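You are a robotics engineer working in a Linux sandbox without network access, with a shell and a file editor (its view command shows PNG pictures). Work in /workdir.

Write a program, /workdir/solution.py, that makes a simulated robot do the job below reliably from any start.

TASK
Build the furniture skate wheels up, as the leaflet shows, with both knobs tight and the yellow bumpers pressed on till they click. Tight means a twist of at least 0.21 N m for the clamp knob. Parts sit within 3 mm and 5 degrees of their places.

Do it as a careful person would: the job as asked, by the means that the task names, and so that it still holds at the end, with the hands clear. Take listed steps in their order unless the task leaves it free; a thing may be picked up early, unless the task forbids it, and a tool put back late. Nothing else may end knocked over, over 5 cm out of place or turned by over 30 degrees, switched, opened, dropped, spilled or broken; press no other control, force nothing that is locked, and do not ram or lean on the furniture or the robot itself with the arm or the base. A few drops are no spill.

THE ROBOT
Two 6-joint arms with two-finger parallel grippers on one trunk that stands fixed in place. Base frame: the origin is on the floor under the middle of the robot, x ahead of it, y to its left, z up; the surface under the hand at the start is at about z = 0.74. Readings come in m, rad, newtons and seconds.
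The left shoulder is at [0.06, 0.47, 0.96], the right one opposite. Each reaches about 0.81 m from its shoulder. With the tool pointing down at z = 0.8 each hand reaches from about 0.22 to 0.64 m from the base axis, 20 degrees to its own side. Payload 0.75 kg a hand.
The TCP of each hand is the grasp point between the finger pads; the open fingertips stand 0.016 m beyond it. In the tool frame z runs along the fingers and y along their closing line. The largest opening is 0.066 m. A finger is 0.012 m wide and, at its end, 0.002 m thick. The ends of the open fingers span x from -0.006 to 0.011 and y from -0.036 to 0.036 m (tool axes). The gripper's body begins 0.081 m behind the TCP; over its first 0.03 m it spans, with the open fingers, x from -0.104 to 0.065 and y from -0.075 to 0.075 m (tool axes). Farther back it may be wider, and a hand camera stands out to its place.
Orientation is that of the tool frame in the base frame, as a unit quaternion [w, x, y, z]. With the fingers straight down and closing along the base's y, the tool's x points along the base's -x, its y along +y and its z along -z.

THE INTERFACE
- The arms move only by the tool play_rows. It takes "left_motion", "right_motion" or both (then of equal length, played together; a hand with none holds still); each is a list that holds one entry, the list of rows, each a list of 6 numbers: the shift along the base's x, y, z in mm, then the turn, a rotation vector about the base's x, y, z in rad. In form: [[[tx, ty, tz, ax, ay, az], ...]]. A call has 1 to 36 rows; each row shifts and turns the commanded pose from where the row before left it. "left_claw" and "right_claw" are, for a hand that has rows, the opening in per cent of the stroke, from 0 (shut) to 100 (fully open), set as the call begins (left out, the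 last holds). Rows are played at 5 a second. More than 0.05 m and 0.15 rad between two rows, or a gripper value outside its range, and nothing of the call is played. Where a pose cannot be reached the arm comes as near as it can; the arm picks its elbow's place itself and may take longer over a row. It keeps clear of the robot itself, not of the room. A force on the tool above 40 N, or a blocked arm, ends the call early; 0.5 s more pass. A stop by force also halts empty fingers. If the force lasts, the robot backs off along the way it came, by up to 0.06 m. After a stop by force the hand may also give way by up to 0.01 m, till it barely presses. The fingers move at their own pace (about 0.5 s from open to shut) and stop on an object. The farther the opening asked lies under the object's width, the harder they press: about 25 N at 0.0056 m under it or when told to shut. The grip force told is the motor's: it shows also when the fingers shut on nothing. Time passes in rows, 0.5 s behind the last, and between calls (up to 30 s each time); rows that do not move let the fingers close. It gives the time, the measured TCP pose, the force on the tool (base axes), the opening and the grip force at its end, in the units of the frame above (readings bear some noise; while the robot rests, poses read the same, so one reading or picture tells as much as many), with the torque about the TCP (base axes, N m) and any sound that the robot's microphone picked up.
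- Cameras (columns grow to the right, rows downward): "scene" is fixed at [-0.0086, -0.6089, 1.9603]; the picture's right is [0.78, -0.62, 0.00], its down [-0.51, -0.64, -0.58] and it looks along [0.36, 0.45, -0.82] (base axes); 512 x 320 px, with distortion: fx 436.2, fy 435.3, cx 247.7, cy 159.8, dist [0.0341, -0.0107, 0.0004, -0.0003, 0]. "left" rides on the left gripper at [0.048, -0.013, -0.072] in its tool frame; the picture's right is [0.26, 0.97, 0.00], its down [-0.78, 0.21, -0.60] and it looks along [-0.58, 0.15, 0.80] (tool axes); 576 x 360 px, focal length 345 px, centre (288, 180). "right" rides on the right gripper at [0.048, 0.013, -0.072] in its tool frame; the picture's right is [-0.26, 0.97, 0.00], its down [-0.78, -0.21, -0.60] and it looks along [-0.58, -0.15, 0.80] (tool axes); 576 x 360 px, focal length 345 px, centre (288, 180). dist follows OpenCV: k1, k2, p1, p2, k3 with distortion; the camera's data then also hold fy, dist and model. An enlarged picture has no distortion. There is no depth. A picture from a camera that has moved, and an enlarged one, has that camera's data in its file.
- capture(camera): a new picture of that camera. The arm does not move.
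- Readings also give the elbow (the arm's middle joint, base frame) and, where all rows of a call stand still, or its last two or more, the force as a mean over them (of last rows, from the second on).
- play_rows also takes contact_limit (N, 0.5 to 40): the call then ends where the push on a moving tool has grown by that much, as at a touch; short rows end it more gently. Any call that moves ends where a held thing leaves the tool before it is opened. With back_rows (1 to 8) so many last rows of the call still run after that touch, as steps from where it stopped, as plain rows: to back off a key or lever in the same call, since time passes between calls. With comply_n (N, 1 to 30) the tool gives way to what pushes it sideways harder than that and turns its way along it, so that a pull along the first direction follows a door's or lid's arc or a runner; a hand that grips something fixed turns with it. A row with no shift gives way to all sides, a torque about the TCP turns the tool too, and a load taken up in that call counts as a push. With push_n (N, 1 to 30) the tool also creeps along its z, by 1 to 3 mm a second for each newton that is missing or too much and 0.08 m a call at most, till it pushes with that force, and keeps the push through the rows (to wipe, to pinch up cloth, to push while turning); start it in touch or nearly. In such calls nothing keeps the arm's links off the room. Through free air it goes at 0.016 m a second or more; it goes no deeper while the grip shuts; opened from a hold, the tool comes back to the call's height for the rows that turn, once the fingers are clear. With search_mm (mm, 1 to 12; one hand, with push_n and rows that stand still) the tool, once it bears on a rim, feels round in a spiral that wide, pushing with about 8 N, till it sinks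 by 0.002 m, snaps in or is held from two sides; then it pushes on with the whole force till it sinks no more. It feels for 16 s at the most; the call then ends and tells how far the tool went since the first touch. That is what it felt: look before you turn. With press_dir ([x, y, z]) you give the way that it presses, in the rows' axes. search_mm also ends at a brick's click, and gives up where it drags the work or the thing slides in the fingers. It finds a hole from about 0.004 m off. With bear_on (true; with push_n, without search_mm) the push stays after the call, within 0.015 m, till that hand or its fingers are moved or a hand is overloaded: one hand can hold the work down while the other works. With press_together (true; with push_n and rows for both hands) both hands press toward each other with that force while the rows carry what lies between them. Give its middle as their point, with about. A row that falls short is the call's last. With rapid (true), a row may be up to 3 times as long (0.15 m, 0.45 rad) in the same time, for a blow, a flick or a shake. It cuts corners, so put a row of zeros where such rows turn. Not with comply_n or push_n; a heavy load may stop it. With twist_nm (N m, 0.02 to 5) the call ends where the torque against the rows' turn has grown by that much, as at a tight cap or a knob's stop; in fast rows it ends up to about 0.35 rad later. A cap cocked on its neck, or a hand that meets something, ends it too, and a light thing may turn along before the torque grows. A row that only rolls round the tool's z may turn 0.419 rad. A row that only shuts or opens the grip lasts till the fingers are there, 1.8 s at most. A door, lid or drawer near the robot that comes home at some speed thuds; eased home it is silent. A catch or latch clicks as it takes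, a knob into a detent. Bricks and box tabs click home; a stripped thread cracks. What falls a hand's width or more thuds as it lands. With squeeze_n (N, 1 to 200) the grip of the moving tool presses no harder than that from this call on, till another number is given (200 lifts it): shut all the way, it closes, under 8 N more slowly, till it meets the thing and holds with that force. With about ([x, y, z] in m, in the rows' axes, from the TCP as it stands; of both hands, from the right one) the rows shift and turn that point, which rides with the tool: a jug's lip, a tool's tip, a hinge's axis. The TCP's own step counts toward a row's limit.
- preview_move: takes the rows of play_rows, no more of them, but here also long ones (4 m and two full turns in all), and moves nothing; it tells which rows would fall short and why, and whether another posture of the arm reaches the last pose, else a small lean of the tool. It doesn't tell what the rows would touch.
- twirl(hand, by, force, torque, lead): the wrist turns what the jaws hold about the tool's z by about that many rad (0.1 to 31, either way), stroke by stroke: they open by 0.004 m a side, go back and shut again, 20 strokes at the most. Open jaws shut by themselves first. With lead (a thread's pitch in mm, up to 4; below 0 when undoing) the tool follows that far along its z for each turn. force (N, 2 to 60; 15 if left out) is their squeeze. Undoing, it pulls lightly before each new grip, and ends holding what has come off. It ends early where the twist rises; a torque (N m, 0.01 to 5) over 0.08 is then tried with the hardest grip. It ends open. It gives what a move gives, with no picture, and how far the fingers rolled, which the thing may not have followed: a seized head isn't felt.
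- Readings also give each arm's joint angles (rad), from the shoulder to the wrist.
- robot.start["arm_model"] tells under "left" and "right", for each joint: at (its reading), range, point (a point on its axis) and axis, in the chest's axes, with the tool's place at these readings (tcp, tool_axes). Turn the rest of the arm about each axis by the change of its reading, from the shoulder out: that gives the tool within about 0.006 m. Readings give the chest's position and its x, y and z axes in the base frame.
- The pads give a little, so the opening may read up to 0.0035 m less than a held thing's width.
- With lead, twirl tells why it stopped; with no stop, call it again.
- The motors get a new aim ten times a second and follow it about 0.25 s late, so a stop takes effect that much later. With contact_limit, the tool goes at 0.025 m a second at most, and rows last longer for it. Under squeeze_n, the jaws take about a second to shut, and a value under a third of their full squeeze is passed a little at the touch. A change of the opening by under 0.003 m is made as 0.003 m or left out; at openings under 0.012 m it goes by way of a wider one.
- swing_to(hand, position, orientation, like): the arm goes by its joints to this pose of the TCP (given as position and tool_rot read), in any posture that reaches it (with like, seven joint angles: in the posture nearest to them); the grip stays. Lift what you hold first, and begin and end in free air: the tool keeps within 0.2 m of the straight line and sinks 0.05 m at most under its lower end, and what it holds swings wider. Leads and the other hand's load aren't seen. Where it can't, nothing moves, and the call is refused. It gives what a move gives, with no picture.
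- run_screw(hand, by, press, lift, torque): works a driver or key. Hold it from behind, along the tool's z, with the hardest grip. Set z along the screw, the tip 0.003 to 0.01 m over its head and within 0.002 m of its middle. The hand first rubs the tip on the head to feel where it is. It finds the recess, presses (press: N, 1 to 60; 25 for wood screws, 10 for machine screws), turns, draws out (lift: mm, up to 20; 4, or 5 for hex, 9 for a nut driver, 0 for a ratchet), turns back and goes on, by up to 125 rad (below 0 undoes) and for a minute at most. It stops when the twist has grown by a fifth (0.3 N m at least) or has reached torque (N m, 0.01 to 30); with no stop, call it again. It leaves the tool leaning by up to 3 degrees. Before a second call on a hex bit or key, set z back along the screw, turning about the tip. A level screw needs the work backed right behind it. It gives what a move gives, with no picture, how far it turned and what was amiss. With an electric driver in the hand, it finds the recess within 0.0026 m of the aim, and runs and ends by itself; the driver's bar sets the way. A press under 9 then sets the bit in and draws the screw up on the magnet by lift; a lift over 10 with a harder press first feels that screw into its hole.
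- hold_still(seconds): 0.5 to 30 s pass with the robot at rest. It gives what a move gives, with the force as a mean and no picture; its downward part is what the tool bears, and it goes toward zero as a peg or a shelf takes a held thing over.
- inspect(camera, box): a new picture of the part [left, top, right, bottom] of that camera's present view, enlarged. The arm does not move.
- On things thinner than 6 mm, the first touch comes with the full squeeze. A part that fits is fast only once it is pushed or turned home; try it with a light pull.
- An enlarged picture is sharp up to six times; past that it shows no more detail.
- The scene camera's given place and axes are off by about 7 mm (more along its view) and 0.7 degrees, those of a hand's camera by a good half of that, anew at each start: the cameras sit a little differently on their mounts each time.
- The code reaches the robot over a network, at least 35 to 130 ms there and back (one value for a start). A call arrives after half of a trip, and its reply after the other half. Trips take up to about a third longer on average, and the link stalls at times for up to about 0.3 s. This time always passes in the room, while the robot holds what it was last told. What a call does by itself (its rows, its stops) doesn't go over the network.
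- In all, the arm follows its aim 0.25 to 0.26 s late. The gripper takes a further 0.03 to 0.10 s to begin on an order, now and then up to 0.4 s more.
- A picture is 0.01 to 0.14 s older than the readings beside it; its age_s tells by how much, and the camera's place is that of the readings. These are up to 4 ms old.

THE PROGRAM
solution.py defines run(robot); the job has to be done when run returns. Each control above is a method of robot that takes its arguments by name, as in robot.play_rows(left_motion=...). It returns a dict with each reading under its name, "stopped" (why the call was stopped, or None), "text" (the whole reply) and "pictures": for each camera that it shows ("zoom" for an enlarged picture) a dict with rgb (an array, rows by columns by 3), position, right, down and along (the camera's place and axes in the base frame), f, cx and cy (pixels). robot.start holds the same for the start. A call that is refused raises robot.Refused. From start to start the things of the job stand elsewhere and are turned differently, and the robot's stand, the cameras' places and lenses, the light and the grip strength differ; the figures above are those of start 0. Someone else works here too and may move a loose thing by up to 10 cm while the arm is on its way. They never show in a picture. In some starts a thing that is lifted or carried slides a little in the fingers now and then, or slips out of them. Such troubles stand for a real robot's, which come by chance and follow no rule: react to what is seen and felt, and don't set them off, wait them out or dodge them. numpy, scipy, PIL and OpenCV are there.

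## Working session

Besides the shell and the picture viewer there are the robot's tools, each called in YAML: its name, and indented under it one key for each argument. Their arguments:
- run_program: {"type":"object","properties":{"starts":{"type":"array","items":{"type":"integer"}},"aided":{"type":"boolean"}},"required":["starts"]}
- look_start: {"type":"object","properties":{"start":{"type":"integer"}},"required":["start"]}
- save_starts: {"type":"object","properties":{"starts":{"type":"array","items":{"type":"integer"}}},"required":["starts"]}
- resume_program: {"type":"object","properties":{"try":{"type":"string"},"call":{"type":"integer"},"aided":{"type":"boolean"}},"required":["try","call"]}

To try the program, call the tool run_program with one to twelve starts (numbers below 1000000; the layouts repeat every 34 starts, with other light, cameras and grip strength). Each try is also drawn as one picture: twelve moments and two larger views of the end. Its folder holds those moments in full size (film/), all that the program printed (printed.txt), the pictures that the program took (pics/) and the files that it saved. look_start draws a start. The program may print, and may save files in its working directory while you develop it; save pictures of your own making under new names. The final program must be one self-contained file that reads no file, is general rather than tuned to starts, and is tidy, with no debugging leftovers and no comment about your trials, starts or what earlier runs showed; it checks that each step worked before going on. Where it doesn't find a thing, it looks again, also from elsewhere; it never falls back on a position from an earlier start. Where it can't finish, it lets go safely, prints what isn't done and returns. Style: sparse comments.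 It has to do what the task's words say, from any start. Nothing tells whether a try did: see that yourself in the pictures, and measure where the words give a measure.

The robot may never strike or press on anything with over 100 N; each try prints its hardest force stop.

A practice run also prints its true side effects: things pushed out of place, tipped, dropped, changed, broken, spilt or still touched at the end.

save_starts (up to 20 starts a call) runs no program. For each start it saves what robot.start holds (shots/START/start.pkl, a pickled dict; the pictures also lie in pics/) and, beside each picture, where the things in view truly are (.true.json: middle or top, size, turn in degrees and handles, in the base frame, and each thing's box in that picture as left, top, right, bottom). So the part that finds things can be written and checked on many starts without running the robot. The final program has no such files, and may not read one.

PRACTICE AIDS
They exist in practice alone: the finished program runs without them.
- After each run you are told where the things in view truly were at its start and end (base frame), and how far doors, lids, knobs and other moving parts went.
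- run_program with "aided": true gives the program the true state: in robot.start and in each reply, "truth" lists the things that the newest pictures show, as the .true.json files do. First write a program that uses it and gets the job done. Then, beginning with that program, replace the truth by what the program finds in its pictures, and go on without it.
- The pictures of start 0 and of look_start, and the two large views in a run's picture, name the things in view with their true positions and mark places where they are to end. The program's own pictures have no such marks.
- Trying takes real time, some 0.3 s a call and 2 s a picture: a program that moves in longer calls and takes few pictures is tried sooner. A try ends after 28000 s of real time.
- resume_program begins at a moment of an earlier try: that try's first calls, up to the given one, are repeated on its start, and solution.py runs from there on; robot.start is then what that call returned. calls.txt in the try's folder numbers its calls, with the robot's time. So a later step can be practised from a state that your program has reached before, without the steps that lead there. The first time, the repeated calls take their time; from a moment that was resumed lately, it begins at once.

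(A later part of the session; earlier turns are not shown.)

```bash
cd /workdir; cat src/f_job.py
```

```text
# ---------------------------------------------------------------- the job

MAT_TINT = np.array([-0.01, -0.10])
SURVEY = np.array([(-90, 300), (60, 300), (-20, 420), (130, 400), (-170, 250), (110, 200), (-120, 430),
                   (-40, 90), (90, 80), (-190, 80), (-260, 330), (20, 520)]) * MM
PITCH = 1.25 * MM
SNUG, TIGHT = 0.2, 0.47
SURE = 3
SHOVE = 40 * MM


def note(*words):
    pass


class Eyes:
    """Keeps track of the bench and of the parts on it."""

    def __init__(self, robot):
        self.robot, self.troubles = robot, (Setback, robot.Refused, ValueError, cv2.error)
        self.arms = [Arm(robot, side) for side in HANDS]
        self.parts, self.bench, self.active = [], BENCH, None
        self.lost, self.awkward = None, []

    def loose(self, kind=None):
        held = [arm.held for arm in self.arms]
        return [p for p in self.parts if kind in (None, p.kind) and p.seat is None and p not in held]

    def vacant(self, kind):
        return [seat for seat in kind.seats if not any(p.seat is seat for p in self.parts)]

    def use(self, arm):
        if self.active not in (None, arm):
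            self.park(self.active)
        self.active = arm

    def park(self, arm, outward=-0.15):
        q = np.array([outward * arm.sign, -0.25, 1.9, 0, 1.35, np.clip(arm.q[5], -2.7, 2.7)])
        arm.travel(arm.tool(q))

    def look(self, arm, shot=None):
        """A new picture, with the hand's pose set right by what it shows of the bench."""
        view = arm.view(shot or arm.shoot())
        tool, doubt, pair = arm.tool(), arm.doubt(), view.screens[0][0]
        view.screens += [(p.kind.solids, p.T) for p in self.loose()]
        if arm.held:
            view.screens.append((arm.held.kind.solids, tool @ arm.held.grip))
        view.pivot, view.cov, ahead = tool[:3, 3], doubt, view.on_level(view.centre, 0)
        size = np.sqrt(np.trace(view.doubt_at(ahead)[:3, :3]))
        offsets = [(0, 0)] if size < 7 * MM else grid((0, -1, 1), (0, -1, 1)) * min(size, 15 * MM)
        fit = max((Fit([view], self.bench, np.eye(4), doubt, view.pivot, reaches(view, ahead, 2.5 * size),
                       start=np.r_[d, 0, 0, 0, 0]) for d in offsets), key=lambda f: f.count)
        view.anchored = fit.share > 0.45 and fit.count > 30
        note("look", arm, view, fit)
        if view.anchored:
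            view.T, view.cov = inv(fit.T) @ view.T, fit.cov
            arm.learn(inv(fit.T) @ tool, fit.cov)
        view.screens = [(pair, arm.tool()), ([s for s in self.bench if s.bulky], np.eye(4))]
        return view

    def balance(self, arm, view):
        """Takes the camera's colour cast from the mat."""
        P = grid(np.arange(-140, 141, 10), np.arange(-420, 421, 10), [-20]) * MM
        uv = view.project(P)
        u, v = uv[view.holds(uv) & ~view.hidden(P, view.screens)].astype(int).T
        if len(u) > 50:
            arm.cast = np.median(view.tints[v, u], 0) - MAT_TINT

    def scan(self, view, known=()):
        """Brings the list of loose parts up to date, but for the known ones; returns those that the view shows."""
        seen = list(known)
        for kind in KINDS:
            done = [p for p in self.parts if p.kind is kind and (p.seat is not None or p in known)]
            for outline, p in patches(view, kind, done):
                if not view.holds(outline, 2).all() and any(norm(q.middle - p) < 0.05 for q in self.loose(kind)):
                    continue
                if any(q.rank >= SURE and overlap(silhouette(view, kind, q.T)[0], outline) > 0.85 for q in self.loose(kind)):
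                    continue
                fit = find(view, kind, outline, p)
                note("found", kind, view, fit)
                clash = any(norm(q.middle - apply(fit.T, kind.middle)) < 32 * MM for q in self.parts if q.kind is not kind)
                if fit.score > (0.68 if fit.shown > 0.95 else 0.8) and fit.shown > 0.7 and not clash:
                    seen.append(self.enter(kind, fit, known))
        for part in self.loose():
            if part not in seen and self.gone(view, part):
                note("gone", part.kind.name, part.middle)
                self.parts.remove(part)
        return seen

    def gone(self, view, part):
        P = apply(part.T, part.kind.solids[0].corners[::5] / 2 + part.kind.middle / 2)
        uv, others = view.project(P), [(p.kind.solids, p.T) for p in self.loose() if p is not part]
        if not view.holds(uv, 15).all() or view.hidden(P, view.screens + others).any():
            return False
        u, v = uv.astype(int).T
        return sum(view.maps[s.stuff][v, u].mean() for s in part.kind.body) < 0.08

    def enter(self, kind, fit, known):
        new = Part(kind, fit.T, fit.rank + fit.shown)
        for part in self.loose(kind):
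            if norm(part.middle - new.middle) < 26 * MM:
                moved = norm(part.middle - new.middle) > 8 * MM and fit.shown > 0.95 and fit.score > 0.9
                if part not in known and (moved or new.rank >= part.rank):
                    part.T, part.rank, part.checked = new.T, new.rank, False
                return part
        self.parts.append(new)
        return new

    def update(self, view, part):
        """Finds a part again about where it was; tells whether it is there."""
        fit = refind(view, part.kind, part.T)
        note("refit", part.kind, view, fit)
        there = bool(fit.score > (0.62 if part.kind is KNOBS else 0.75))
        part.T, part.rank = (fit.T, SURE) if there else (part.T, 0)
        return there

    def confirm(self, arm, part):
        view = self.look(arm)
        if not self.update(view, part) and part not in self.scan(view):
            self.lose(part, part.middle)
            raise Setback("it is not where it was put")

    def lose(self, part, near):
        self.parts, self.lost = [p for p in self.parts if p is not part], near

    def begin(self):
        """Each arm finds its camera's place, the deck, and the parts on its side."""
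        for arm in self.arms:
            self.park(arm)
            arm.calibrate([self.robot.start["pictures"][arm.side], arm.shoot()])
        for arm in self.arms:
            self.use(arm)
            for x, y in ((0.5, 0.17), (0.56, 0.1), (0.45, 0.25), (0.58, 0.25)):
                arm.base = np.eye(4)
                arm.travel(arm.overview(np.array([x, y * arm.sign]), 1.14))
                shot = arm.shoot()
                arm.base = inv(find_deck(arm.view(shot)))
                view = self.look(arm, shot)
                if view.anchored:
                    self.balance(arm, view)
                    break
            else:
                raise Setback("the deck was not found")
            for n, at in enumerate(SURVEY[:7]):
                here = [p.kind for p in self.parts if p.T[1, 3] * arm.sign > 0]
                if n >= 2 and all(2 * here.count(kind) >= len(kind.seats) for kind in KINDS):
                    break
                self.survey(arm, at * (1, arm.sign))

    def survey(self, arm, at):
        self.use(arm)
        arm.travel(arm.overview(at, 0.28), **arm.claw(0.066))
        view = self.look(arm)
        self.scan(view)
        return view

    def search(self, kind, near):
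        """Looks about a point, and then all over the bench, until another part of a kind shows."""
        known, studied = [p for p in self.parts if p.kind is kind], []
        places = sorted(np.vstack([SURVEY, SURVEY * (1, -1)]), key=lambda at: (at[1] * near[1] < 0, norm(at - near[:2])))
        for at in [near[:2]] + places:
            arm = self.arms[int(at[1] < 0)]
            view = self.survey(arm, at)
            known = [p for p in known if p in self.parts]
            leads = [(find(view, kind, outline, p).score, p) for outline, p in patches(view, kind, known)]
            for score, p in sorted(leads, key=lambda lead: -lead[0]):
                if score > 0.5 * (kind is KNOBS) - 0.01 and all(norm(p - q) > 25 * MM for q in studied):
                    studied.append(p)
                    if self.study(arm, kind, p, known):
                        return
            if any(p not in known for p in self.loose(kind)):
                return

    def study(self, arm, kind, p, known):
        """Looks at a patch from several sides; tells whether it is a part, lying in whatever way."""
        poses, sides = arm.viewpoints(p)
        sightings, cost = [], -sides[:, 2]
        for _ in range(5 if len(poses) else 0):
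            k = np.argmin(cost + 0.05 * abs(arm.joints(poses) - arm.q).sum(1))
            cost = cost + 2 * ramp(norm(sides - sides[k]), 0.7, 0)
            if room(poses[k, None], gripper(0.066), self.obstacles()) < 0:
                continue
            arm.travel(poses[k])
            view = self.look(arm)
            off = [(norm(hull(outline)[1] - view.project(p)), outline) for outline, _ in patches(view, kind, known)]
            off, outline = min(off, key=lambda pair: pair[0], default=(np.inf, None))
            if off < 70:
                sightings.append((view, outline))
                p = crossing(sightings, p)
            if len(sightings) == 3:
                break
        fit = find_anyhow(sightings, kind, p) if len(sightings) > 1 else None
        note("studied", kind, sightings, fit)
        if not fit or fit.rank < 0.65:
            return any(part.kind is kind and part not in known for view, _ in sightings for part in self.scan(view))
        part = Part(kind, fit.T, SURE)
        self.parts = [q for q in self.parts if q.kind is not kind or q in known or norm(q.middle - p) > 45 * MM] + [part]
        if kind is BUMPERS:
            for view, _ in sightings:
                self.orient(view, part)
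        return True

    def check_ends(self, arm, part):
        """Looks at an end of a fallen bumper, to tell on which side its hole is."""
        poses = (part.T @ BUMPERS.grasps[::2] @ pose(np.array([60, 0, -100]) * MM)).reshape(-1, 4, 4)
        facing = abs(unit(apply(poses, arm.mount[:3, 3]) - part.middle) @ part.T[:3, 2])
        cost = abs(facing - 0.8) + abs(poses[:, 2, 1]) + (1 + poses[:, 2, 2]) / 2
        fine = (arm.spare(arm.joints(poses)) > 0.05) & (apply(poses, gripper(0.066)[::4])[..., 2].min(1) > 0.03)
        self.use(arm)
        for T in poses[fine][np.argsort(cost[fine])][:30:10]:
            if room(T[None], gripper(0.066), self.obstacles(part)) > 0:
                arm.travel(T, **arm.claw(0.066))
                view = self.look(arm)
                if not self.update(view, part):
                    break
                self.orient(view, part)
                if part.checked:
                    break
        part.checked = True

    def orient(self, view, part):
        end, hole = hollow_face(view, part.T)
        if end and hole != (end < 0):
            part.T = part.T @ about(rot(0, np.pi), BUMPERS.middle)
        part.checked |= end != 0

    def obstacles(self, part=None):
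        fixed = [s for s in self.bench + AROUND if s not in BOARD + DECK[:1]]
        return [(fixed, np.eye(4))] + [(p.kind.solids, p.T) for p in self.loose() if p is not part]


class Planner(Eyes):
    """Chooses the arm, the part and the grasp."""

    def options(self, arm, part, T=None, guide=0.0):
        return Options(arm, part.kind, part.T if T is None else T, self.obstacles(part), T is not None, guide)

    def spots(self, arm, part):
        """Poses on free, flat places in which to set a part down for a new grasp, the handiest first."""
        kind, shoulder = part.kind, apply(arm.base, arm.chain.shoulder)
        P = np.vstack([grid(np.arange(-100, 101, 40), np.r_[-380:-200:40, 220:390:40], [0]),
                       grid([-215], np.arange(-360, 361, 60), [0]), grid((-50, 0, 50), [0], [0])]) * MM
        P = [p for p in P if all(norm((p - q.middle)[:2]) > kind.radius + q.kind.radius + 12 * MM
                                 for q in self.parts if q is not part)]
        P.sort(key=lambda p: abs(norm((p - shoulder)[:2]) - 0.47) + 0.2 * norm(p - part.middle))
        stances = [(np.eye(3), (30, -30, 60, -60, 0) if kind.period == np.pi else (0,))]
        if lean_of(part.T) > 1:
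            stances += [(rot(1, 15 * DEG), (0, 180))] if kind is CASTORS else [
                (R, (180, 150, 210, 90, -90, 0, 30, -30)) for R in kind.falls[:1]]
        if lean_of(part.T) > 2.5:
            stances += [(part.T[:3, :3], (0,))]
        for R, turns in stances:
            for p in P[:8]:
                heading = np.arctan2(p[1] - shoulder[1], p[0] - shoulder[0])
                for turn in turns:
                    yield kind.resting(rot(2, heading + arm.sign * turn * DEG) @ R, p)[0]

    def candidates(self, kind, seat):
        """The parts to choose from for a seat: one that lies in its way, else those on its side, else any."""
        loose = [p for p in self.loose(kind) if not any(p.sits(other) for other in self.vacant(kind))]
        return [p for p in loose if kind.crowds(p.T, seat)] or [p for p in loose if p.T[1, 3] * seat[1, 3] > 0] or loose

    def plan(self, parts, seat):
        """The next transfer toward a seat: its cost, arm, part, goal, and the grasps to pick and to put."""
        best, staged = (np.inf,), []
        for part in parts:
            for arm in self.arms:
                picks, puts = self.options(arm, part), self.options(arm, part, seat, part.kind.guide)
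                cost, first, last = picks.pair(puts)
                best = min(best, (cost + part.burden, arm, part, seat, first, last), key=lambda plan: plan[0])
                staged.append((picks, puts, arm, part))
        if not staged:
            return best
        floor, puts, setter = min(((puts.least(), puts, arm) for _, puts, arm, _ in staged), key=lambda s: s[0])
        for picks, _, arm, part in sorted(staged, key=lambda s: s[0].least() + s[3].burden + (s[2] is not setter)):
            least = picks.least() + floor + part.burden + 2.5 + 3 * part.moves
            for spot in self.spots(setter, part):
                if best[0] <= least + 1:
                    break
                cost, first, last = picks.pair(self.options(arm, part, spot))
                if cost + floor + 2.5 < best[0]:
                    onward = min(self.options(setter, part, spot).pair(puts)[0], 20 + 10 * lean_of(spot))
                    cost += onward + part.burden + 1.5 + 3 * part.moves
                    best = min(best, (cost, arm, part, spot, first, last), key=lambda plan: plan[0])
        return best

    def shoves(self, arm, part):
        """Points and directions for shoving a part, the one that leaves it handiest first."""
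        kind, ranked = part.kind, []
        for heading, shift in grid(np.arange(0, 360, 30), (-35, 0, 35) if kind is BARS else [0]):
            way, point = rot(2, heading * DEG)[:, 0], part.middle + part.T[:3, 0] * shift * MM
            leverage = np.cross(point - part.middle, way)[2] / (25 * MM)
            slide = SHOVE / (1 + leverage ** 2)
            *_, (T, _) = kind.stances(rot(2, slide * leverage / (25 * MM)) @ kind.level(part.T), part.middle + slide * way)
< truncated lines 297-401 >
...ess @ about(rot(0, a * DEG), UP * AXLE) if kind is CASTORS else raised(guess, a * 0.6 * MM)
                        for a in (-10, 10)]
            for T in guesses:
                fits.append(fit_part(view, kind, T, spread(np.array([6, 1.5, 6]) * MM, 2 * turn, axes), 9 * MM, shape))
                fits[-1].score -= 0.08
        fit = max(fits, key=lambda f: f.score)
        note("held", kind, view, fit)
        if fit.score > 0.4:
            part.grip = inv(tool) @ fit.T
        return fit.score > 0.4

    def aimed(self, arm, tool, goal):
        """The tool's pose, near the given one, that brings the held part to goal."""
        return goal @ inv(arm.held.kind.like(tool @ arm.held.grip, goal)) @ tool

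    def miss(self, arm, goal):
        return arm.held.kind.miss(arm.tool() @ arm.held.grip, goal)

    def align(self, arm, goal, height):
        """Brings the held part square over its goal."""
        kind, hover = arm.held.kind, raised(goal, height)
        for n in range(4):
            target = self.aimed(arm, arm.tool(), goal)
            if (arm.spare(arm.joints(target)) < -0.06
                    or room(target[None], gripper(arm.width + 11 * MM), self.obstacles()) < -3.5 * MM):
                raise Setback("it has shifted too far in the fingers")
            arm.descend(raised(target, height))
            seen = self.in_hand(arm)
            miss = self.miss(arm, hover)
            note("hover", miss)
            square = norm(miss[3:]) < ((1.3 if kind.period == np.pi else 2.5) + 0.4 * n) * DEG
            if seen and square and norm(miss[:2]) < 4 * MM and miss[2] < 6 * MM:
                return
        raise Setback("it could not be brought over its place")

    def lower(self, arm, goal, guide):
        """Lets the held part down in steps, steered until it meets its pins; returns the height that is left."""
        miss, waits = self.miss(arm, goal)[:3], 0
        asked = -miss[2]
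        while asked > -2.5 * MM and 0.3 * MM < -miss[2] < asked + 5 * MM and not arm.bearing:
            height = -miss[2]
            free = height > guide + 1.2 * MM
            step = min((7 if not -6 * MM < height - guide < 14 * MM else 4) * MM, asked + 2.6 * MM)
            if guide and free and height < guide + 6 * MM and norm(miss[:2]) > 1.1 * MM and waits < 3:
                step, waits = 0.6 * MM, waits + 1
            arm.steer(apply(arm.tool(), arm.held.grip[:3, 3]), np.r_[0.8 * free * miss[:2], -step], height - step < guide + MM)
            miss, asked = self.miss(arm, goal)[:3], asked - step
            if -miss[2] > guide + 3 * MM:
                asked = max(asked, -miss[2] - 3 * MM)
            note("step", miss, asked)
        return -miss[2]

    def insert(self, arm, seat):
        kind = arm.held.kind
        goal, guide = raised(seat, kind.rest), kind.guide - kind.rest
        for n in range(5):
            self.align(arm, goal, guide + 12 * MM)
            aside = rot(2, n * 120 * DEG)[:, 0] * (n > 1) * 1.1 * MM
            left = self.lower(arm, pose(aside) @ goal, guide)
            if left < (min(3 * MM, guide / 2) if n < 2 else guide - 2.5 * MM) and norm(self.miss(arm, goal)[:2]) < 7 * MM:
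                return
            arm.line(raised(arm.tool(), guide - left + 25 * MM), 10 * MM, touching=True)
            self.in_hand(arm)
        raise Setback("it does not go onto its pins")

    def release(self, arm):
        """Lets go, backs off and looks where the part has come to rest."""
        part, arm.held = arm.held, None
        part.T = arm.tool() @ part.grip
        arm.grip(arm.width + 12 * MM)
        arm.line(arm.tool() @ BACK_OFF, 12 * MM, touching=True)
        self.confirm(arm, part)

    def set_down(self, arm, tool, goal):
        arm.travel(self.aimed(arm, tool, raised(goal, 40 * MM)))
        self.in_hand(arm)
        arm.descend(self.aimed(arm, arm.tool(), raised(goal, 10 * MM)))
        self.lower(arm, goal, 0)
        self.release(arm)

    def transfer(self, arm, part, goal, first, last, seat):
        kind = part.kind
        arm.tried += [part.T @ first, goal @ last]
        self.pick(arm, part, first)
        if kind is CASTORS and abs(part.T[2, 0]) < 0.5:
            part.grip = inv(goal @ last) @ hanging(goal @ last @ part.grip)
        if goal is not seat:
            part.moves += 1
            return self.set_down(arm, goal @ last, goal)
        arm.travel(self.aimed(arm, goal @ last, raised(goal, kind.guide + 40 * MM)))
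        self.in_hand(arm)
        self.insert(arm, seat)
        if kind is BUMPERS:
            self.press(arm, seat)
        self.release(arm)

    def loosen(self, part, seat):
        """Has a part that no grasp serves looked at afresh; if that was done before, shoves it first."""
        arm, before = self.arms[int(part.middle[1] < 0)], part.middle
        again = any(norm(before - p) < 10 * MM for p in self.awkward)
        fits = any(np.isfinite(self.options(either, part, seat).least()) for either in self.arms)
        stroke = self.rake(arm, part) if again and fits else None
        self.awkward.append(before)
        if stroke is not None:
            self.use(arm)
            arm.travel(raised(stroke[0], 40 * MM), **arm.claw(0))
            if self.update(self.look(arm), part) and norm(part.middle - before) < 6 * MM:
                arm.descend(raised(stroke[0], 5 * MM))
                arm.ease(stroke[0])
                arm.trace(arm.posture(stroke[1:]), 6 * MM, touching=True, may_stop=True)
                note("shoved", arm, stroke[-1])
                arm.line(raised(arm.tool(), 30 * MM), 12 * MM, touching=True)
        self.lose(part, part.middle)

    def clicked(self, seat):
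        return any(norm(at - seat[:2, 3]) < 60 * MM for arm in self.arms for at in arm.clicks)

    def press(self, arm, seat):
        """Pushes straight down, ever harder, until the bumper snaps home."""
        for force in 12, 18, 24, 30:
            if self.clicked(seat) or arm.push(force):
                break
            note("press", force, "snap" * self.clicked(seat))
        arm.push(2)

    def press_on_top(self, bumper, seat):
        """Presses a bumper that sits on its peg with the shut fingertips."""
        puts = [self.options(arm, bumper, seat) for arm in self.arms]
        arm, put = min(zip(self.arms, puts), key=lambda pair: pair[1].least())
        R = put.poses.reshape(-1, 4, 4)[put.cost.argmin(), :3, :3]
        target = pose(apply(seat, UP * 23 * MM) - R @ (3 * MM, 0, 16 * MM), R)
        self.use(arm)
        arm.travel(raised(target, 40 * MM), **arm.claw(0))
        self.look(arm)
        arm.descend(raised(target, 8 * MM))
        arm.ease(raised(target, -2 * MM))
        self.press(arm, seat)
        arm.line(arm.tool() @ BACK_OFF, touching=True)
        arm.grip(0.05)
        self.confirm(arm, bumper)
        if not self.clicked(seat):
            raise Setback("it does not click")

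    def gauge(self, arm, knob, seat):
        """Looks how high a knob stands on its stud."""
        view = self.look(arm)
        cov = spread(np.array([0.7, 0.7, 2.5]) * MM, np.array([1.5, 1.5, 12]) * DEG) + view.doubt_at(knob.middle)
        guess = pose(np.r_[seat[:2, 3], knob.T[2, 3]])
        fit = max((fit_part(view, KNOBS, guess @ pose(R=rot(2, a * DEG)), cov, 4 * MM) for a in (0, 20, 40)),
                  key=lambda f: f.score)
        note("refit", KNOBS, view, fit)
        if fit.score > 0.5:
            knob.T = pose(np.r_[seat[:2, 3], fit.T[2, 3]], rot(2, yaw_of(fit.T)))
        return knob.T[2, 3] - seat[2, 3]

    def turn(self, arm, poses, gently):
        """One stroke, from grip to letting go. Returns the highest twist, or None if the fingers met no knob."""
        if not arm.lag_known or gap(arm.tool(), poses[0])[2] > 6 * MM:
            arm.descend(raised(poses[0], 5 * MM))
        arm.ease(poses[0], 2 * MM)
        twists = []
        if 22 * MM < arm.grip(0, 200 if gently else 12) < 35 * MM:
            # The hand bears down a little all the while, so as not to lift the deck out of its jig.
            poses = raised(poses, min(gap(poses[0], arm.tool())[2], 0))
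            if gently:
                steps = np.vstack([between(A, B, 3)[:-1] for A, B in zip(poses, poses[1:])])
                for goal in arm.led(arm.posture(steps)[1:], 3):
                    stopped = arm.send([goal], True)
                    note("twist", arm, poses[0])
                    twists.append(arm.torque)
                    if stopped or np.mean(twists[-2:]) > TIGHT:
                        break
            else:
                stopped = arm.trace(arm.posture(poses[1:]), 20 * MM, touching=True, push=3, may_stop=True, twist_nm=0.15)
                note("stroke", arm, poses[-1])
                twists.append(min(max(arm.torque, stopped * SNUG), TIGHT))
        arm.grip(46 * MM)
        return np.mean(twists[-2:]) if twists else None

    def screw(self, knob, seat):
        """Runs a knob down its stud, stroke by stroke, and tightens it in small steps."""
        arm, stroke = self.stroke(knob, seat)
        self.use(arm)
        arm.travel(raised(seat, 40 * MM) @ stroke[0], **arm.claw(46 * MM))
        height = self.gauge(arm, knob, seat)
        arm.descend(raised(seat, height + 5 * MM) @ stroke[0])
        sweep, turned, twists = (len(stroke) - 1) * 10, 0, [0, 0]
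        note("sweep", arm.side, sweep, np.arccos(-stroke[0][2, 2]) / DEG)
        while turned < 3600:
            poses = raised(seat, np.clip(height - turned % 720 / 360 * PITCH, 0, 8 * MM)) @ stroke
            twists.append(self.turn(arm, poses, twists[-1] >= SNUG))
            if twists[-1] is None:
                break
            knob.tight = twists[-1] > TIGHT or min(twists[-3:]) > 0.33
            if knob.tight:
                break
            back = poses[:norm(gap(arm.tool()[None], poses)[:, 3:]).argmin() + 1][::-1]
            arm.trace(arm.posture(back), 30 * MM, touching=True)
            turned += sweep
            if turned % 720 < sweep:
                height = self.gauge(arm, knob, seat)
        arm.line(raised(arm.tool(), 35 * MM), 12 * MM, touching=True)
        if not knob.tight:
            self.confirm(arm, knob)
            raise Setback("it does not come tight")
        if self.gauge(arm, knob, seat) > 3.5 * MM:
            knob.tight = False
            raise Setback("it is tight, but not down on its bar")

    def put_back(self, arm):
        """Sets the held part down on a free spot, or else where it was."""
        part = arm.held
        turns = pose(R=rot(2, np.arange(12) * 30 * DEG))
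        spots = np.vstack([spot @ turns for spot in self.spots(arm, part) if lean_of(spot) < 0.1])
        tools = spots @ inv(part.grip)
        q = arm.joints(tools)
        fine = np.minimum(arm.spare(q), arm.spare(arm.joints(tools @ BACK_OFF))) > 0.08
        for k in sorted(np.flatnonzero(fine), key=lambda k: abs(q[k] - arm.q).sum())[:40]:
            if room(tools[k, None], gripper(arm.width + 12 * MM), self.obstacles()) > 0:
                return self.set_down(arm, tools[k], spots[k])
        self.set_down(arm, part.origin, part.origin @ part.grip)

    def recover(self):
        """After a setback: frees the hand, and notes what it has dropped."""
        arm = self.active
        arm.rest(1.0)
        part = arm.held
        if part and arm.width < 12 * MM:
            self.lose(part, arm.tool()[:3, 3])
            arm.held = None
        elif part:
            part.setbacks += 1
            part.T = arm.tool() @ part.grip
            if any(part.sits(seat) for seat in self.vacant(part.kind)):
                self.release(arm)
            else:
                self.put_back(arm)
        elif arm.width < 40 * MM:
            arm.grip(arm.width + 12 * MM)

    def advance(self, kind, seat):
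        """Takes the next step toward filling a seat."""
        part = next((p for p in self.loose(kind) if p.sits(seat)), None)
        if self.lost is not None or not self.loose(kind):
            near, self.lost = seat[:3, 3] * (0, 3, 0) if self.lost is None else self.lost, None
            self.search(kind, near)
        elif not part:
            parts = self.candidates(kind, seat)
            cost, *plan = self.plan(parts, seat)
            if not plan:
                if parts:
                    self.loosen(min(parts, key=lambda p: norm(p.middle - seat[:3, 3])), seat)
                raise NoWay("no way was found to bring it there")
            note("plan", kind, seat, (cost, *plan))
            arm, part, goal, first, last = plan
            if kind is BUMPERS and lean_of(part.T) > 1 and not part.checked:
                self.check_ends(arm, part)
            else:
                self.transfer(arm, part, goal, first, last, seat)
        elif kind is KNOBS and not part.tight:
            self.screw(part, seat)
        elif kind is BUMPERS and not self.clicked(seat):
            self.press_on_top(part, seat)
        else:
            part.seat = seat
            part.T = kind.like(seat, part.T)
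            self.bench = self.bench + [s.moved(part.T) for s in kind.solids]

    def fit_all(self, kind):
        seats = sorted(kind.seats, key=lambda T: (-T[1, 3] * self.active.sign, -T[0, 3]))
        for _ in range(18 + 5 * len(seats)):
            try:
                self.advance(kind, seats[0])
            except self.troubles as why:
                print("%s: %s" % (kind.name, why))
                self.free_hand(kind)
                if isinstance(why, NoWay):
                    seats = seats[1:] + seats[:1]
            seats = [seat for seat in seats if any(seat is T for T in self.vacant(kind))]
            if not seats:
                return
        raise Setback("a %s could not be fitted" % kind.name)

    def free_hand(self, kind):
        for _ in range(3):
            try:
                return self.recover()
            except self.troubles as why:
                print("%s: %s" % (kind.name, why))
        raise Setback("the hand could not be freed")

    def clear_away(self):
        """Opens a hand that still holds something, and swings both arms aside."""
        arm = self.active
        if arm and arm.held:
            arm.send([raised(arm.command, -20 * MM * k) for k in range(1, 12)], True, contact_limit=10)
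            arm.grip(0.066)
            arm.held = None
        for either in sorted(self.arms, key=lambda other: other is not arm):
            self.park(either, 0.2)


def run(robot):
    job = Job(robot)
    try:
        job.begin()
        for kind in KINDS:
            job.fit_all(kind)
    except job.troubles as why:
        print("Stopped: %s." % why)
    try:
        job.clear_away()
    except job.troubles as why:
        print("The arms are not parked: %s." % why)
    undone = ["%d x %s" % (len(job.vacant(kind)), kind.name) for kind in KINDS if job.vacant(kind)]
    print("Not fitted: %s." % ", ".join(undone) if undone else "The skate is built.")
```

```bash
cd /workdir; sed -n 295,405p src/f_job.py
```

```text
            slide = SHOVE / (1 + leverage ** 2)
            *_, (T, _) = kind.stances(rot(2, slide * leverage / (25 * MM)) @ kind.level(part.T), part.middle + slide * way)
            cost = min(Options(arm, kind, T, self.obstacles(part)).least(), 10)
            ranked.append((cost + 10 * norm(T[:3, 3] - apply(arm.base, arm.chain.shoulder)), point, way))
        return [shove[1:] for shove in sorted(ranked, key=lambda shove: shove[0])]

    def rake(self, arm, part):
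        """The tool's poses for the best shove that the shut fingertips have the reach and the room for."""
        cloud, bodies = gripper(0), self.obstacles(part)
        hands = grasps(0, 0, np.arange(0, 61, 10), np.arange(0, 360, 15), rolls=(0, 90, -90)).reshape(-1, 1, 4, 4)
        for point, way in self.shoves(arm, part):
            poses = pose(point * (1, 1, 0) + UP * TABLE_Z + np.outer(np.arange(-70, 41, 5) * MM, way)) @ hands
            poses = poses[arm.spare(arm.joints(poses[:, 14])) > 0]
            cost = 2 * poses[:, 0, 2, 2] + abs(poses[:, 0, 2, 1]) + abs(arm.joints(poses[:, 14])[:, 5]) / 3
            for stroke in poses[np.argsort(cost)]:
                P = apply(stroke, cloud)
                stroke = raised(stroke, (ground(P) - P[..., 2]).max(1) + 3 * MM)
                first = np.argmax(room(stroke, cloud, [(part.kind.solids, part.T)]) < 0) - 1
                stroke = stroke[first:first + 11]
                if (first >= 0 and arm.spare(arm.joints(stroke)).min() > 0 and room(stroke, cloud, bodies).min() > -MM
                        and room(stroke, cloud, [(part.kind.solids, part.T)]).min() < -5 * MM):
                    return stroke
        return None

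    def stroke(self, knob, seat):
        """The arm and the stroke for turning a knob; a stretched arm keeps its height badly and comes last."""
        for bend in 0.65, 0.55, 0.45, 0.35:
            arm, poses = max(((arm, self.sweep(arm, knob, seat, bend)) for arm in self.arms), key=lambda pair: len(pair[1]))
            if len(poses) > 3 - (bend < 0.4):
                return arm, poses
        raise Setback("there is no room to turn it")

    def sweep(self, arm, knob, seat, bend):
        """The longest clockwise stroke about a knob, as poses of the tool in the seat's frame."""
        best, bodies = [], self.obstacles(knob)
        for tilt in sorted(range(-50, 51, 5), key=abs):
            poses = grasps(18, 6, [tilt], np.arange(720, 0, -10))[0]
            q = arm.joints(seat @ poses)
            fine = (arm.spare(q) > 0.05) & (arm.spare(arm.joints(raised(seat @ poses, 20 * MM))) > 0.01)
            fine &= (arm.bend(q) > bend) & (abs(np.diff(q, axis=0, prepend=q[:1])).max(1) < 0.6)
            if fine.any():
                fine[fine] = room(seat @ poses[fine], gripper(46 * MM), bodies) > 0
            runs = ndimage.label(fine)[0]
            for k in range(1, runs.max() + 1):
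                run = poses[runs == k]
                n = min(len(run) if len(run) < 7 else (len(run) - 1) // 6 * 6 + 1, 19)
                if n > len(best):
                    best = run[(len(run) - n) // 2:][:n]
        return best


class Job(Planner):
    """Handles the parts."""

    def pick(self, arm, part, grasp):
        kind, planned = part.kind, part.T
        self.use(arm)
        arm.travel(planned @ grasp @ BACK_OFF, **arm.claw(kind.opening(grasp)))
        view = self.look(arm)
        there = self.update(view, part)
        if part not in self.scan(view, [part] * there):
            self.lose(part, planned[:3, 3])
            raise Setback("it is no longer where it was")
        if kind is BUMPERS:
            self.orient(view, part)
        T = kind.like(part.T, planned)
        moved, target = gap(planned, T), T @ grasp
        if (norm(moved[:3]) > 12 * MM or norm(moved[3:]) > 12 * DEG or arm.spare(arm.joints(target)) < -0.04
                or room(target[None], gripper(kind.opening(grasp)), self.obstacles(part)) < -3 * MM):
            raise Setback("it lies otherwise than it seemed")
        arm.line(raised(target, 6 * MM))
        arm.ease(target)
        if arm.bearing:
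            arm.line(raised(arm.tool(), 2 * MM), touching=True)
        width = arm.grip(0)
        note("width", width)
        if not -9 * MM < width - kind.span(grasp) < 3 * MM:
            arm.grip(kind.opening(grasp))
            arm.line(arm.tool() @ BACK_OFF)
            self.lose(part, part.middle)
            raise Setback("the fingers did not close on it")
        part.grip = inv(arm.tool()) @ T @ pose(R=rot(2, kind.askew(grasp)))
        part.grip[1, 3] -= apply(part.grip @ grasp, PAD)[1]
        arm.held, part.origin = part, arm.tool()
        arm.line(raised(arm.tool(), 25 * MM), 12 * MM, touching=True)
        if arm.tool()[2, 3] < part.origin[2, 3] + 8 * MM:
            arm.line(part.origin, touching=True)
            self.release(arm)
            raise Setback("it is stuck")

    def in_hand(self, arm):
        """Looks where the hand is and how the part sits in the fingers."""
        part, kind = arm.held, arm.held.kind
        if arm.width < 12 * MM:
            raise Setback("it slipped out of the fingers")
        view = self.look(arm)
        tool = arm.tool()
        guess, axes = tool @ part.grip, tool[:3, :3]
        turn = (4 if kind.period == np.pi else 2) * DEG
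        across = part.grip[1, :3]
        squash = (kind is BUMPERS) * np.clip(1 - (arm.width + 1.2 * MM) / kind.span(inv(part.grip)), 0, 0.09)
        shape = about(np.eye(3) - squash * np.outer(across, across), kind.middle)
        fits = [fit_part(view, kind, T, spread(np.array([2.5, 1, 2.5]) * MM, turn, axes), 4 * MM, shape)
                for T in [guess] + [hanging(guess)] * (kind is CASTORS)]
        if max(f.score for f in fits) < 0.8:
            guesses = [about(exp(axes[:, 1] * a * DEG), apply(tool, PAD)) @ guess for a in (0, -15, 15, -30, 30)]
            guesses += [guess @ about(rot(0, a * DEG), UP * AXLE) if kind is CASTORS else raised(guess, a * 0.6 * MM)
                        for a in (-10, 10)]
            for T in guesses:
                fits.append(fit_part(view, kind, T, spread(np.array([6, 1.5, 6]) * MM, 2 * turn, axes), 9 * MM, shape))
                fits[-1].score -= 0.08
```

```bash
cd /workdir; sed -n 570,680p runs/026_start114/trace.txt | cut -c1-220; cat show.py; cat tt.sh
```

```text
854 1365.2   twist miss [0.6 0.8 0.4 0.9 0.8 20.6] F [15.8, 9.4, 0.8] M [0.14, 0.7, 0.4] w 29.6 tq 0.38
855 1366.0   twist miss [0.6 0.8 0.4 0.9 1.0 23.5] F [16.0, 10.2, 1.5] M [0.06, 0.68, 0.44] w 29.6 tq 0.42
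856 1366.8   twist miss [0.6 0.8 0.4 0.7 1.2 26.8] F [16.6, 9.8, 1.5] M [0.07, 0.69, 0.52] w 29.6 tq 0.50
857 1367.6   twist miss [0.5 0.8 0.3 0.8 1.2 29.8] F [3.6, 0.0, -1.9] M [0.46, 0.21, 0.55] w 29.6 tq 0.54
860 1370.2 look right share 0.74 n 407 x [-0.2 -0.3 -0.1 -0.2 -0.0 -0.3] sd [0.1 0.1 0.2 0.1 0.1 0.1]
860 1370.2   refit clamp knob sc 0.76 n 64 shown 1.00 at [-0.7 -85.9 15.1] yaw -11 lean 0.7 x [-0.9 -1.1 -0.1 0.6 -0.5 -10.8]
860 1370.2 PLAN bumper [87.0 -137.0 0.0] right cost 0.6 from [-83.6 -321.2 -20.8]  lean 25 q [  3  23 126  52  21  91] -> lean 25 q [ 20  53  60  20  51 130]
862 1377.4 look right share 0.94 n 74 x [0.1 -0.1 -0.0 0.0 -0.0 0.1] sd [0.9 1.1 1.3 0.4 0.5 0.2]
862 1377.4   refit bumper sc 0.58 n 37 shown 1.00 at [-83.0 -321.5 -21.0] yaw 1 lean 0.1 x [0.6 -0.4 0.0 0.0 0.1 0.5]
862 1377.4   found bumper sc 0.67 n 48 shown 1.00 at [-112.0 -242.8 -20.9] yaw 0 lean 0.3 x [-4.7 4.2 0.1 -0.1 -0.3 0.2]
bumper: it is no longer where it was
866 1389.3 look right share 0.83 n 306 x [-1.2 -0.5 -1.0 -0.1 -0.1 0.0] sd [0.6 0.7 0.4 0.1 0.1 0.1]
866 1389.3   found bumper sc 0.68 n 21 shown 1.00 at [-120.3 -241.2 -3.9] yaw -17 lean 86.3 x [-2.9 1.6 0.3 -1.1 -3.6 3.3]
866 1389.3   found bumper sc 0.81 n 27 shown 1.00 at [-83.0 -320.9 -21.1] yaw 0 lean 0.1 x [-3.4 1.3 -0.1 -0.0 -0.0 0.1]
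868 1391.8 look right share 0.97 n 93 x [0.2 -0.3 -0.3 -0.1 -0.0 0.0] sd [1.1 1.0 0.5 0.3 0.3 0.2]
870 1394.8 look right share 0.99 n 118 x [0.1 -0.2 -0.0 -0.0 0.1 0.0] sd [0.4 1.0 1.1 0.3 0.1 0.1]
872 1398.6 look right share 0.89 n 158 x [0.4 -0.2 0.4 -0.1 0.1 0.0] sd [0.3 0.5 0.5 0.1 0.1 0.1]
872 1398.6 STUDY bumper 3 rank 0.75 n 107 at [-84.2 -321.0 -20.8] yaw -76 lean 6.9 afloat -1.6 []
872 1398.6   face 0.9945112492815503 1.0044248
872 1398.6   face 0.8571030434985853 0.9988864
872 1398.6   face 0.8946003819724407 1.0023148
872 1398.6 PLAN bumper [87.0 -137.0 0.0] right cost 1.1 from [-112.6 -242.0 -21.0]  lean 25 q [ 15  23 126  53  21  90] -> lean 25 q [ 18  58  50  24  61 114]
874 1408.8 look right share 1.00 n 81 x [0.0 -0.0 -0.0 -0.0 -0.0 -0.1] sd [0.7 1.4 1.4 0.5 0.5 0.2]
874 1408.8   refit bumper sc 0.68 n 43 shown 1.00 at [-111.8 -242.5 -20.4] yaw -3 lean 0.2 x [0.8 -0.5 0.6 0.1 0.1 0.5]
874 1408.8   found bumper sc 0.67 n 43 shown 1.00 at [-111.8 -242.5 -20.5] yaw -3 lean 0.1 x [-1.7 0.5 0.5 0.1 0.1 -2.5]
bumper: it is no longer where it was
878 1421.1 look right share 0.74 n 335 x [-0.2 -0.5 -0.7 -0.0 0.1 0.0] sd [0.6 0.5 0.2 0.1 0.1 0.1]
878 1421.1   found bumper sc 0.92 n 30 shown 1.00 at [-112.1 -241.8 -21.0] yaw -0 lean 0.1 x [-1.8 0.8 -0.0 0.1 -0.0 -0.2]
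880 1424.4 look right share 0.84 n 181 x [-1.0 -0.9 0.2 -0.2 -0.4 0.2] sd [0.7 0.6 0.8 0.3 0.3 0.1]
882 1428.0 look right share 0.81 n 235 x [-0.4 -0.1 -0.5 0.0 -0.2 0.0] sd [0.2 0.6 0.8 0.1 0.1 0.1]
884 1432.1 look right share 0.79 n 157 x [-0.8 -1.2 0.0 0.3 -0.3 -0.1] sd [0.6 0.3 0.5 0.2 0.3 0.1]
884 1432.1 STUDY bumper 3 rank 0.81 n 116 at [-112.6 -242.8 -20.9] yaw 89 lean 7.9 afloat -2.0 []
884 1432.1   face 0.9954996737878892 0.9938042
884 1432.1   face 0.8533638542314442 0.99638987
884 1432.1   face 0.9389238303191794 1.0075377
884 1432.1 PLAN bumper [87.0 -137.0 0.0] right cost 1.1 from [-112.6 -242.8 -20.9]  lean 33 q [  6  31 114  49  47  60] -> lean 40 q [ 19  46  81  46  23 117]
887 1444.8 look right share 1.00 n 57 x [0.2 -0.0 -0.0 0.0 -0.0 0.0] sd [0.8 1.4 1.3 0.5 0.5 0.2]
887 1444.8   refit bumper sc 0.79 n 53 shown 1.00 at [-111.7 -242.5 -20.4] yaw 88 lean 0.7 x [0.1 -1.0 0.6 0.5 -0.5 -1.0]
887 1444.8   found bumper sc 0.85 n 42 shown 0.76 at [-83.2 -321.6 -21.2] yaw 2 lean 0.3 x [1.9 0.5 -0.2 -0.0 -0.3 1.8]
887 1444.8   face 0.9764838780964987 1.0082939
890 1448.6   eased miss [0.6 -0.1 1.5 0.4 0.1 0.6] F [-0.3, 0.1, 2.8] M [0.2, 0.16, 0.21] w 52.5 tq 0.13
891 1449.7   width 0.0309
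894 1453.6 look right share 0.90 n 216 x [0.1 -1.1 0.1 0.1 -0.1 0.5] sd [0.2 0.3 0.2 0.2 0.1 0.1]
894 1453.6   held bumper sc 0.87 n 61 shown 0.88 at [88.9 -138.1 44.3] yaw 45 lean 1.4 x [-0.0 -0.1 -0.3 -0.4 0.1 -0.1]
897 1457.2 look right share 0.80 n 183 x [0.1 -1.3 0.7 0.1 0.1 0.3] sd [0.2 0.2 0.2 0.2 0.1 0.1]
897 1457.2   held bumper sc 0.86 n 59 shown 0.88 at [85.5 -135.5 23.7] yaw 45 lean 1.5 x [-0.0 0.1 -0.1 1.3 0.7 -0.4]
897 1457.2   part off [1.5 -1.5 0.8 -1.2 -0.8 0.0]
898 1458.6   step [-0.1 -0.3 -16.3] asked 16.7
899 1459.6   step [0.0 0.9 -13.0] asked 12.7
900 1460.6   step [1.2 0.6 -6.4] asked 8.7
901 1461.6   step [0.6 -0.1 -3.5] asked 4.7
902 1462.6   step [0.5 -0.1 1.9] asked -2.3
903 1464.4   press 12 
904 !  ['heard: snap']
904 1466.2   press 18 snap
908 1471.3 look right share 0.76 n 309 x [0.3 -1.5 0.2 0.3 0.2 0.3] sd [0.2 0.2 0.2 0.2 0.1 0.1]
908 1471.3   refit bumper sc 0.94 n 65 shown 1.00 at [86.3 -136.9 0.1] yaw 44 lean 0.4 x [-1.4 -0.8 0.1 -0.4 -0.2 -0.1]
908 1471.3 PLAN bumper [-87.0 -137.0 0.0] right cost 0.4 from [-84.2 -321.0 -20.8]  lean 16 q [10 39 91  3 68 -6] -> lean 10 q [ 34  43  76  -2  72 -10]
910 1477.3 look right share 1.00 n 25 x [0.0 -0.0 0.0 -0.0 -0.0 -0.0] sd [1.5 1.2 1.2 0.4 0.5 0.4]
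910 1477.3   refit bumper sc 0.59 n 39 shown 1.00 at [-83.1 -321.5 -21.0] yaw -75 lean 0.2 x [-0.1 -0.1 0.0 0.0 -0.2 0.7]
910 1477.3   found bumper sc 0.59 n 39 shown 1.00 at [-83.2 -321.5 -20.9] yaw -7 lean 0.2 x [-2.8 0.7 0.1 0.1 -0.2 -7.4]
bumper: it is no longer where it was
913 1485.0 look right share 0.81 n 285 x [-0.5 -0.3 -0.9 0.0 -0.1 -0.0] sd [0.6 0.8 0.4 0.2 0.1 0.1]
913 1485.0   found bumper sc 0.79 n 26 shown 1.00 at [-83.4 -320.8 -21.1] yaw -2 lean 0.0 x [-3.5 1.2 -0.1 -0.0 -0.0 -1.5]
915 1487.9 look right share 0.92 n 78 x [0.1 -0.0 -0.0 0.0 -0.0 0.1] sd [1.1 1.0 1.2 0.3 0.4 0.2]
917 1491.0 look right share 0.99 n 120 x [0.2 0.0 0.1 -0.1 0.0 0.0] sd [0.4 0.9 1.1 0.3 0.1 0.1]
919 1494.8 look right share 0.91 n 157 x [0.3 -0.2 0.5 -0.1 0.1 -0.1] sd [0.3 0.5 0.5 0.1 0.1 0.1]
919 1494.8 STUDY bumper 3 rank 0.75 n 108 at [-83.1 -321.2 -21.0] yaw -118 lean 0.1 afloat -0.1 []
919 1494.8   face 0.980751092724851 1.0031949
919 1494.8   face 0.9082893038489274 1.0078652
919 1494.8   face 0.9089445853373959 1.0038023
919 1494.8 PLAN bumper [-87.0 -137.0 0.0] right cost 0.3 from [-83.1 -321.2 -21.0]  lean 15 q [  4  27 113  23  39  89] -> lean 15 q [27 35 93 19 52 91]
921 1504.0 look right share 0.98 n 84 x [0.1 -0.0 -0.0 -0.0 -0.0 -0.1] sd [0.8 1.1 1.1 0.3 0.3 0.2]
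921 1504.0   refit bumper sc 0.58 n 39 shown 1.00 at [-83.1 -321.5 -21.0] yaw -118 lean 0.7 x [-0.0 -0.2 0.0 -0.7 0.1 -0.1]
bumper: it is no longer where it was
925 1515.3 look right share 0.82 n 307 x [-0.2 -0.6 -0.6 0.0 0.0 -0.1] sd [0.6 0.7 0.4 0.1 0.1 0.1]
925 1515.3   found clamp knob sc 0.50 n 26 shown 1.00 at [40.3 -96.0 4.7] yaw -2 lean 11.3 x [4.6 0.3 -0.6 7.3 -8.6 -1.8]
925 1515.3   found bumper sc 0.76 n 25 shown 1.00 at [-82.8 -321.0 -21.0] yaw 1 lean 0.1 x [-2.8 0.9 -0.0 -0.1 0.0 1.3]
927 1518.1 look right share 0.97 n 93 x [0.1 -0.1 0.0 0.0 -0.0 0.1] sd [1.0 1.0 0.5 0.3 0.3 0.2]
929 1521.1 look right share 0.96 n 114 x [0.0 0.1 0.1 -0.0 0.1 0.0] sd [0.4 1.0 1.1 0.3 0.1 0.1]
931 1524.9 look right share 0.93 n 157 x [0.6 -0.1 0.4 -0.0 0.1 -0.0] sd [0.3 0.5 0.5 0.1 0.1 0.1]
931 1524.9 STUDY bumper 3 rank 0.75 n 107 at [-84.4 -320.9 -20.7] yaw 14 lean 7.5 afloat -1.7 []
931 1524.9   face 0.9944121909276519 1.0033003
931 1524.9   face 0.8585960788800329 1.0
931 1524.9   face 0.8957334711238605 0.9911894
931 1524.9 PLAN bumper [-87.0 -137.0 0.0] right cost 0.5 from [-84.4 -320.9 -20.7]  lean 15 q [ 12  38  92  -2  66 -31] -> lean 10 q [ 37  42  79  -7  69 -35]
933 1530.5 look right share 1.00 n 28 x [-0.2 -0.1 -0.0 -0.1 0.1 0.0] sd [0.8 1.3 1.2 0.4 0.4 0.3]
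933 1530.5   refit bumper sc 0.71 n 49 shown 1.00 at [-84.4 -321.0 -21.5] yaw 17 lean 6.7 x [-0.1 0.1 -0.7 -1.1 -0.5 2.8]
933 1530.5   found bumper sc 0.70 n 47 shown 1.00 at [-83.5 -321.4 -20.9] yaw -1 lean 0.5 x [-2.4 0.6 0.1 -0.1 0.5 -1.3]
933 1530.5   face 0.976910252796297 1.0042735
935 1533.5   eased miss [-0.2 -0.6 0.8 0.0 -0.2 -0.3] F [2.0, 1.3, 4.4] M [-0.02, 0.29, -0.1] w 52.5 tq -0.08
936 1534.5   width 0.0309
939 1538.3 look right share 0.91 n 216 x [-0.5 -0.6 -0.5 0.2 0.0 -0.2] sd [0.2 0.4 0.2 0.3 0.1 0.1]
939 1538.3   held bumper sc 0.87 n 61 shown 0.86 at [-85.1 -136.2 49.3] yaw 45 lean 0.6 x [-0.0 -0.1 0.0 0.7 -0.4 0.4]
942 1541.6 look right share 0.84 n 229 x [-0.3 -0.5 0.5 -0.0 -0.3 -0.3] sd [0.1 0.2 0.2 0.2 0.1 0.1]
942 1541.6   held bumper sc 0.91 n 62 shown 0.87 at [-86.9 -137.4 25.2] yaw 46 lean 1.4 x [-0.4 -0.3 0.7 1.2 -1.0 0.5]
942 1541.6   part off [-0.1 0.4 -0.7 -1.2 0.8 -0.0]
943 1542.8   step [0.5 0.3 -18.4] asked 18.2
944 1543.8   step [0.6 0.7 -12.7] asked 14.2
945 1544.8   step [0.6 0.0 -8.4] asked 10.2
946 1545.8   step [0.4 -0.3 -5.8] asked 6.2
947 1546.8   step [0.3 -0.2 -2.2] asked 2.2
948 1547.8   step [0.5 -0.1 1.5] asked -2.6
949 !  ['heard: snap']
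949 1549.6   press 12 snap
953 1554.8 look right share 0.78 n 364 x [-0.3 -0.3 0.3 -0.1 -0.0 0.0] sd [0.2 0.2 0.2 0.1 0.1 0.1]
953 1554.8   refit bumper sc 0.79 n 53 shown 1.00 at [-88.1 -136.0 -1.5] yaw 45 lean 4.5 x [-0.3 0.7 -0.9 3.3 1.1 -0.5]
953 1554.8 PLAN bumper [87.0 137.0 0.0] left cost 1.2 from [-104.7 225.4 -20.6]  lean 40 q [-25  37 106 -70  38 -56] -> lean 40 q [ -33   56   59  -20   25 -152]
956 1563.0 look left share 1.00 n 56 x [0.7 0.0 -0.2 -0.0 -0.1 -0.1] sd [0.8 1.4 1.3 0.5 0.5 0.2]
956 1563.0   refit bumper sc 1.00 n 69 shown 1.00 at [-104.8 224.4 -20.4] yaw -1 lean 0.5 x [0.0 -0.9 0.2 -0.4 0.3 0.5]
956 1563.0   face 0.9599178487672472 1.0022124
import replay,cv2,sys,numpy as np
log=replay.load(sys.argv[1]); ids=[int(a) for a in sys.argv[2:]]; ims=[]
for i in ids:
    while not log[i][2]['pictures']: i+=1
    im=cv2.imread(list(log[i][2]['pictures'].values())[0]['file']); cv2.putText(im,str(i),(5,20),0,0.7,(0,255,0),2); ims.append(im)
n=3 if len(ims)>4 else 2
ims+=[ims[0]*0]*(-len(ims)%n)
cv2.imwrite('v/m.png',np.vstack([np.hstack(ims[i:i+n]) for i in range(0,len(ims),n)]))
awk -v a=$2 -v b=$3 '($1+0>=a && $1+0<=b && $1~/^[0-9]/)||(p&&$1!~/^[0-9]/){print;p=1;next}{p=0}' runs/$1/trace.txt | grep -v "${5:-zzzz}" | cut -c1-${4:-170}; echo
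```

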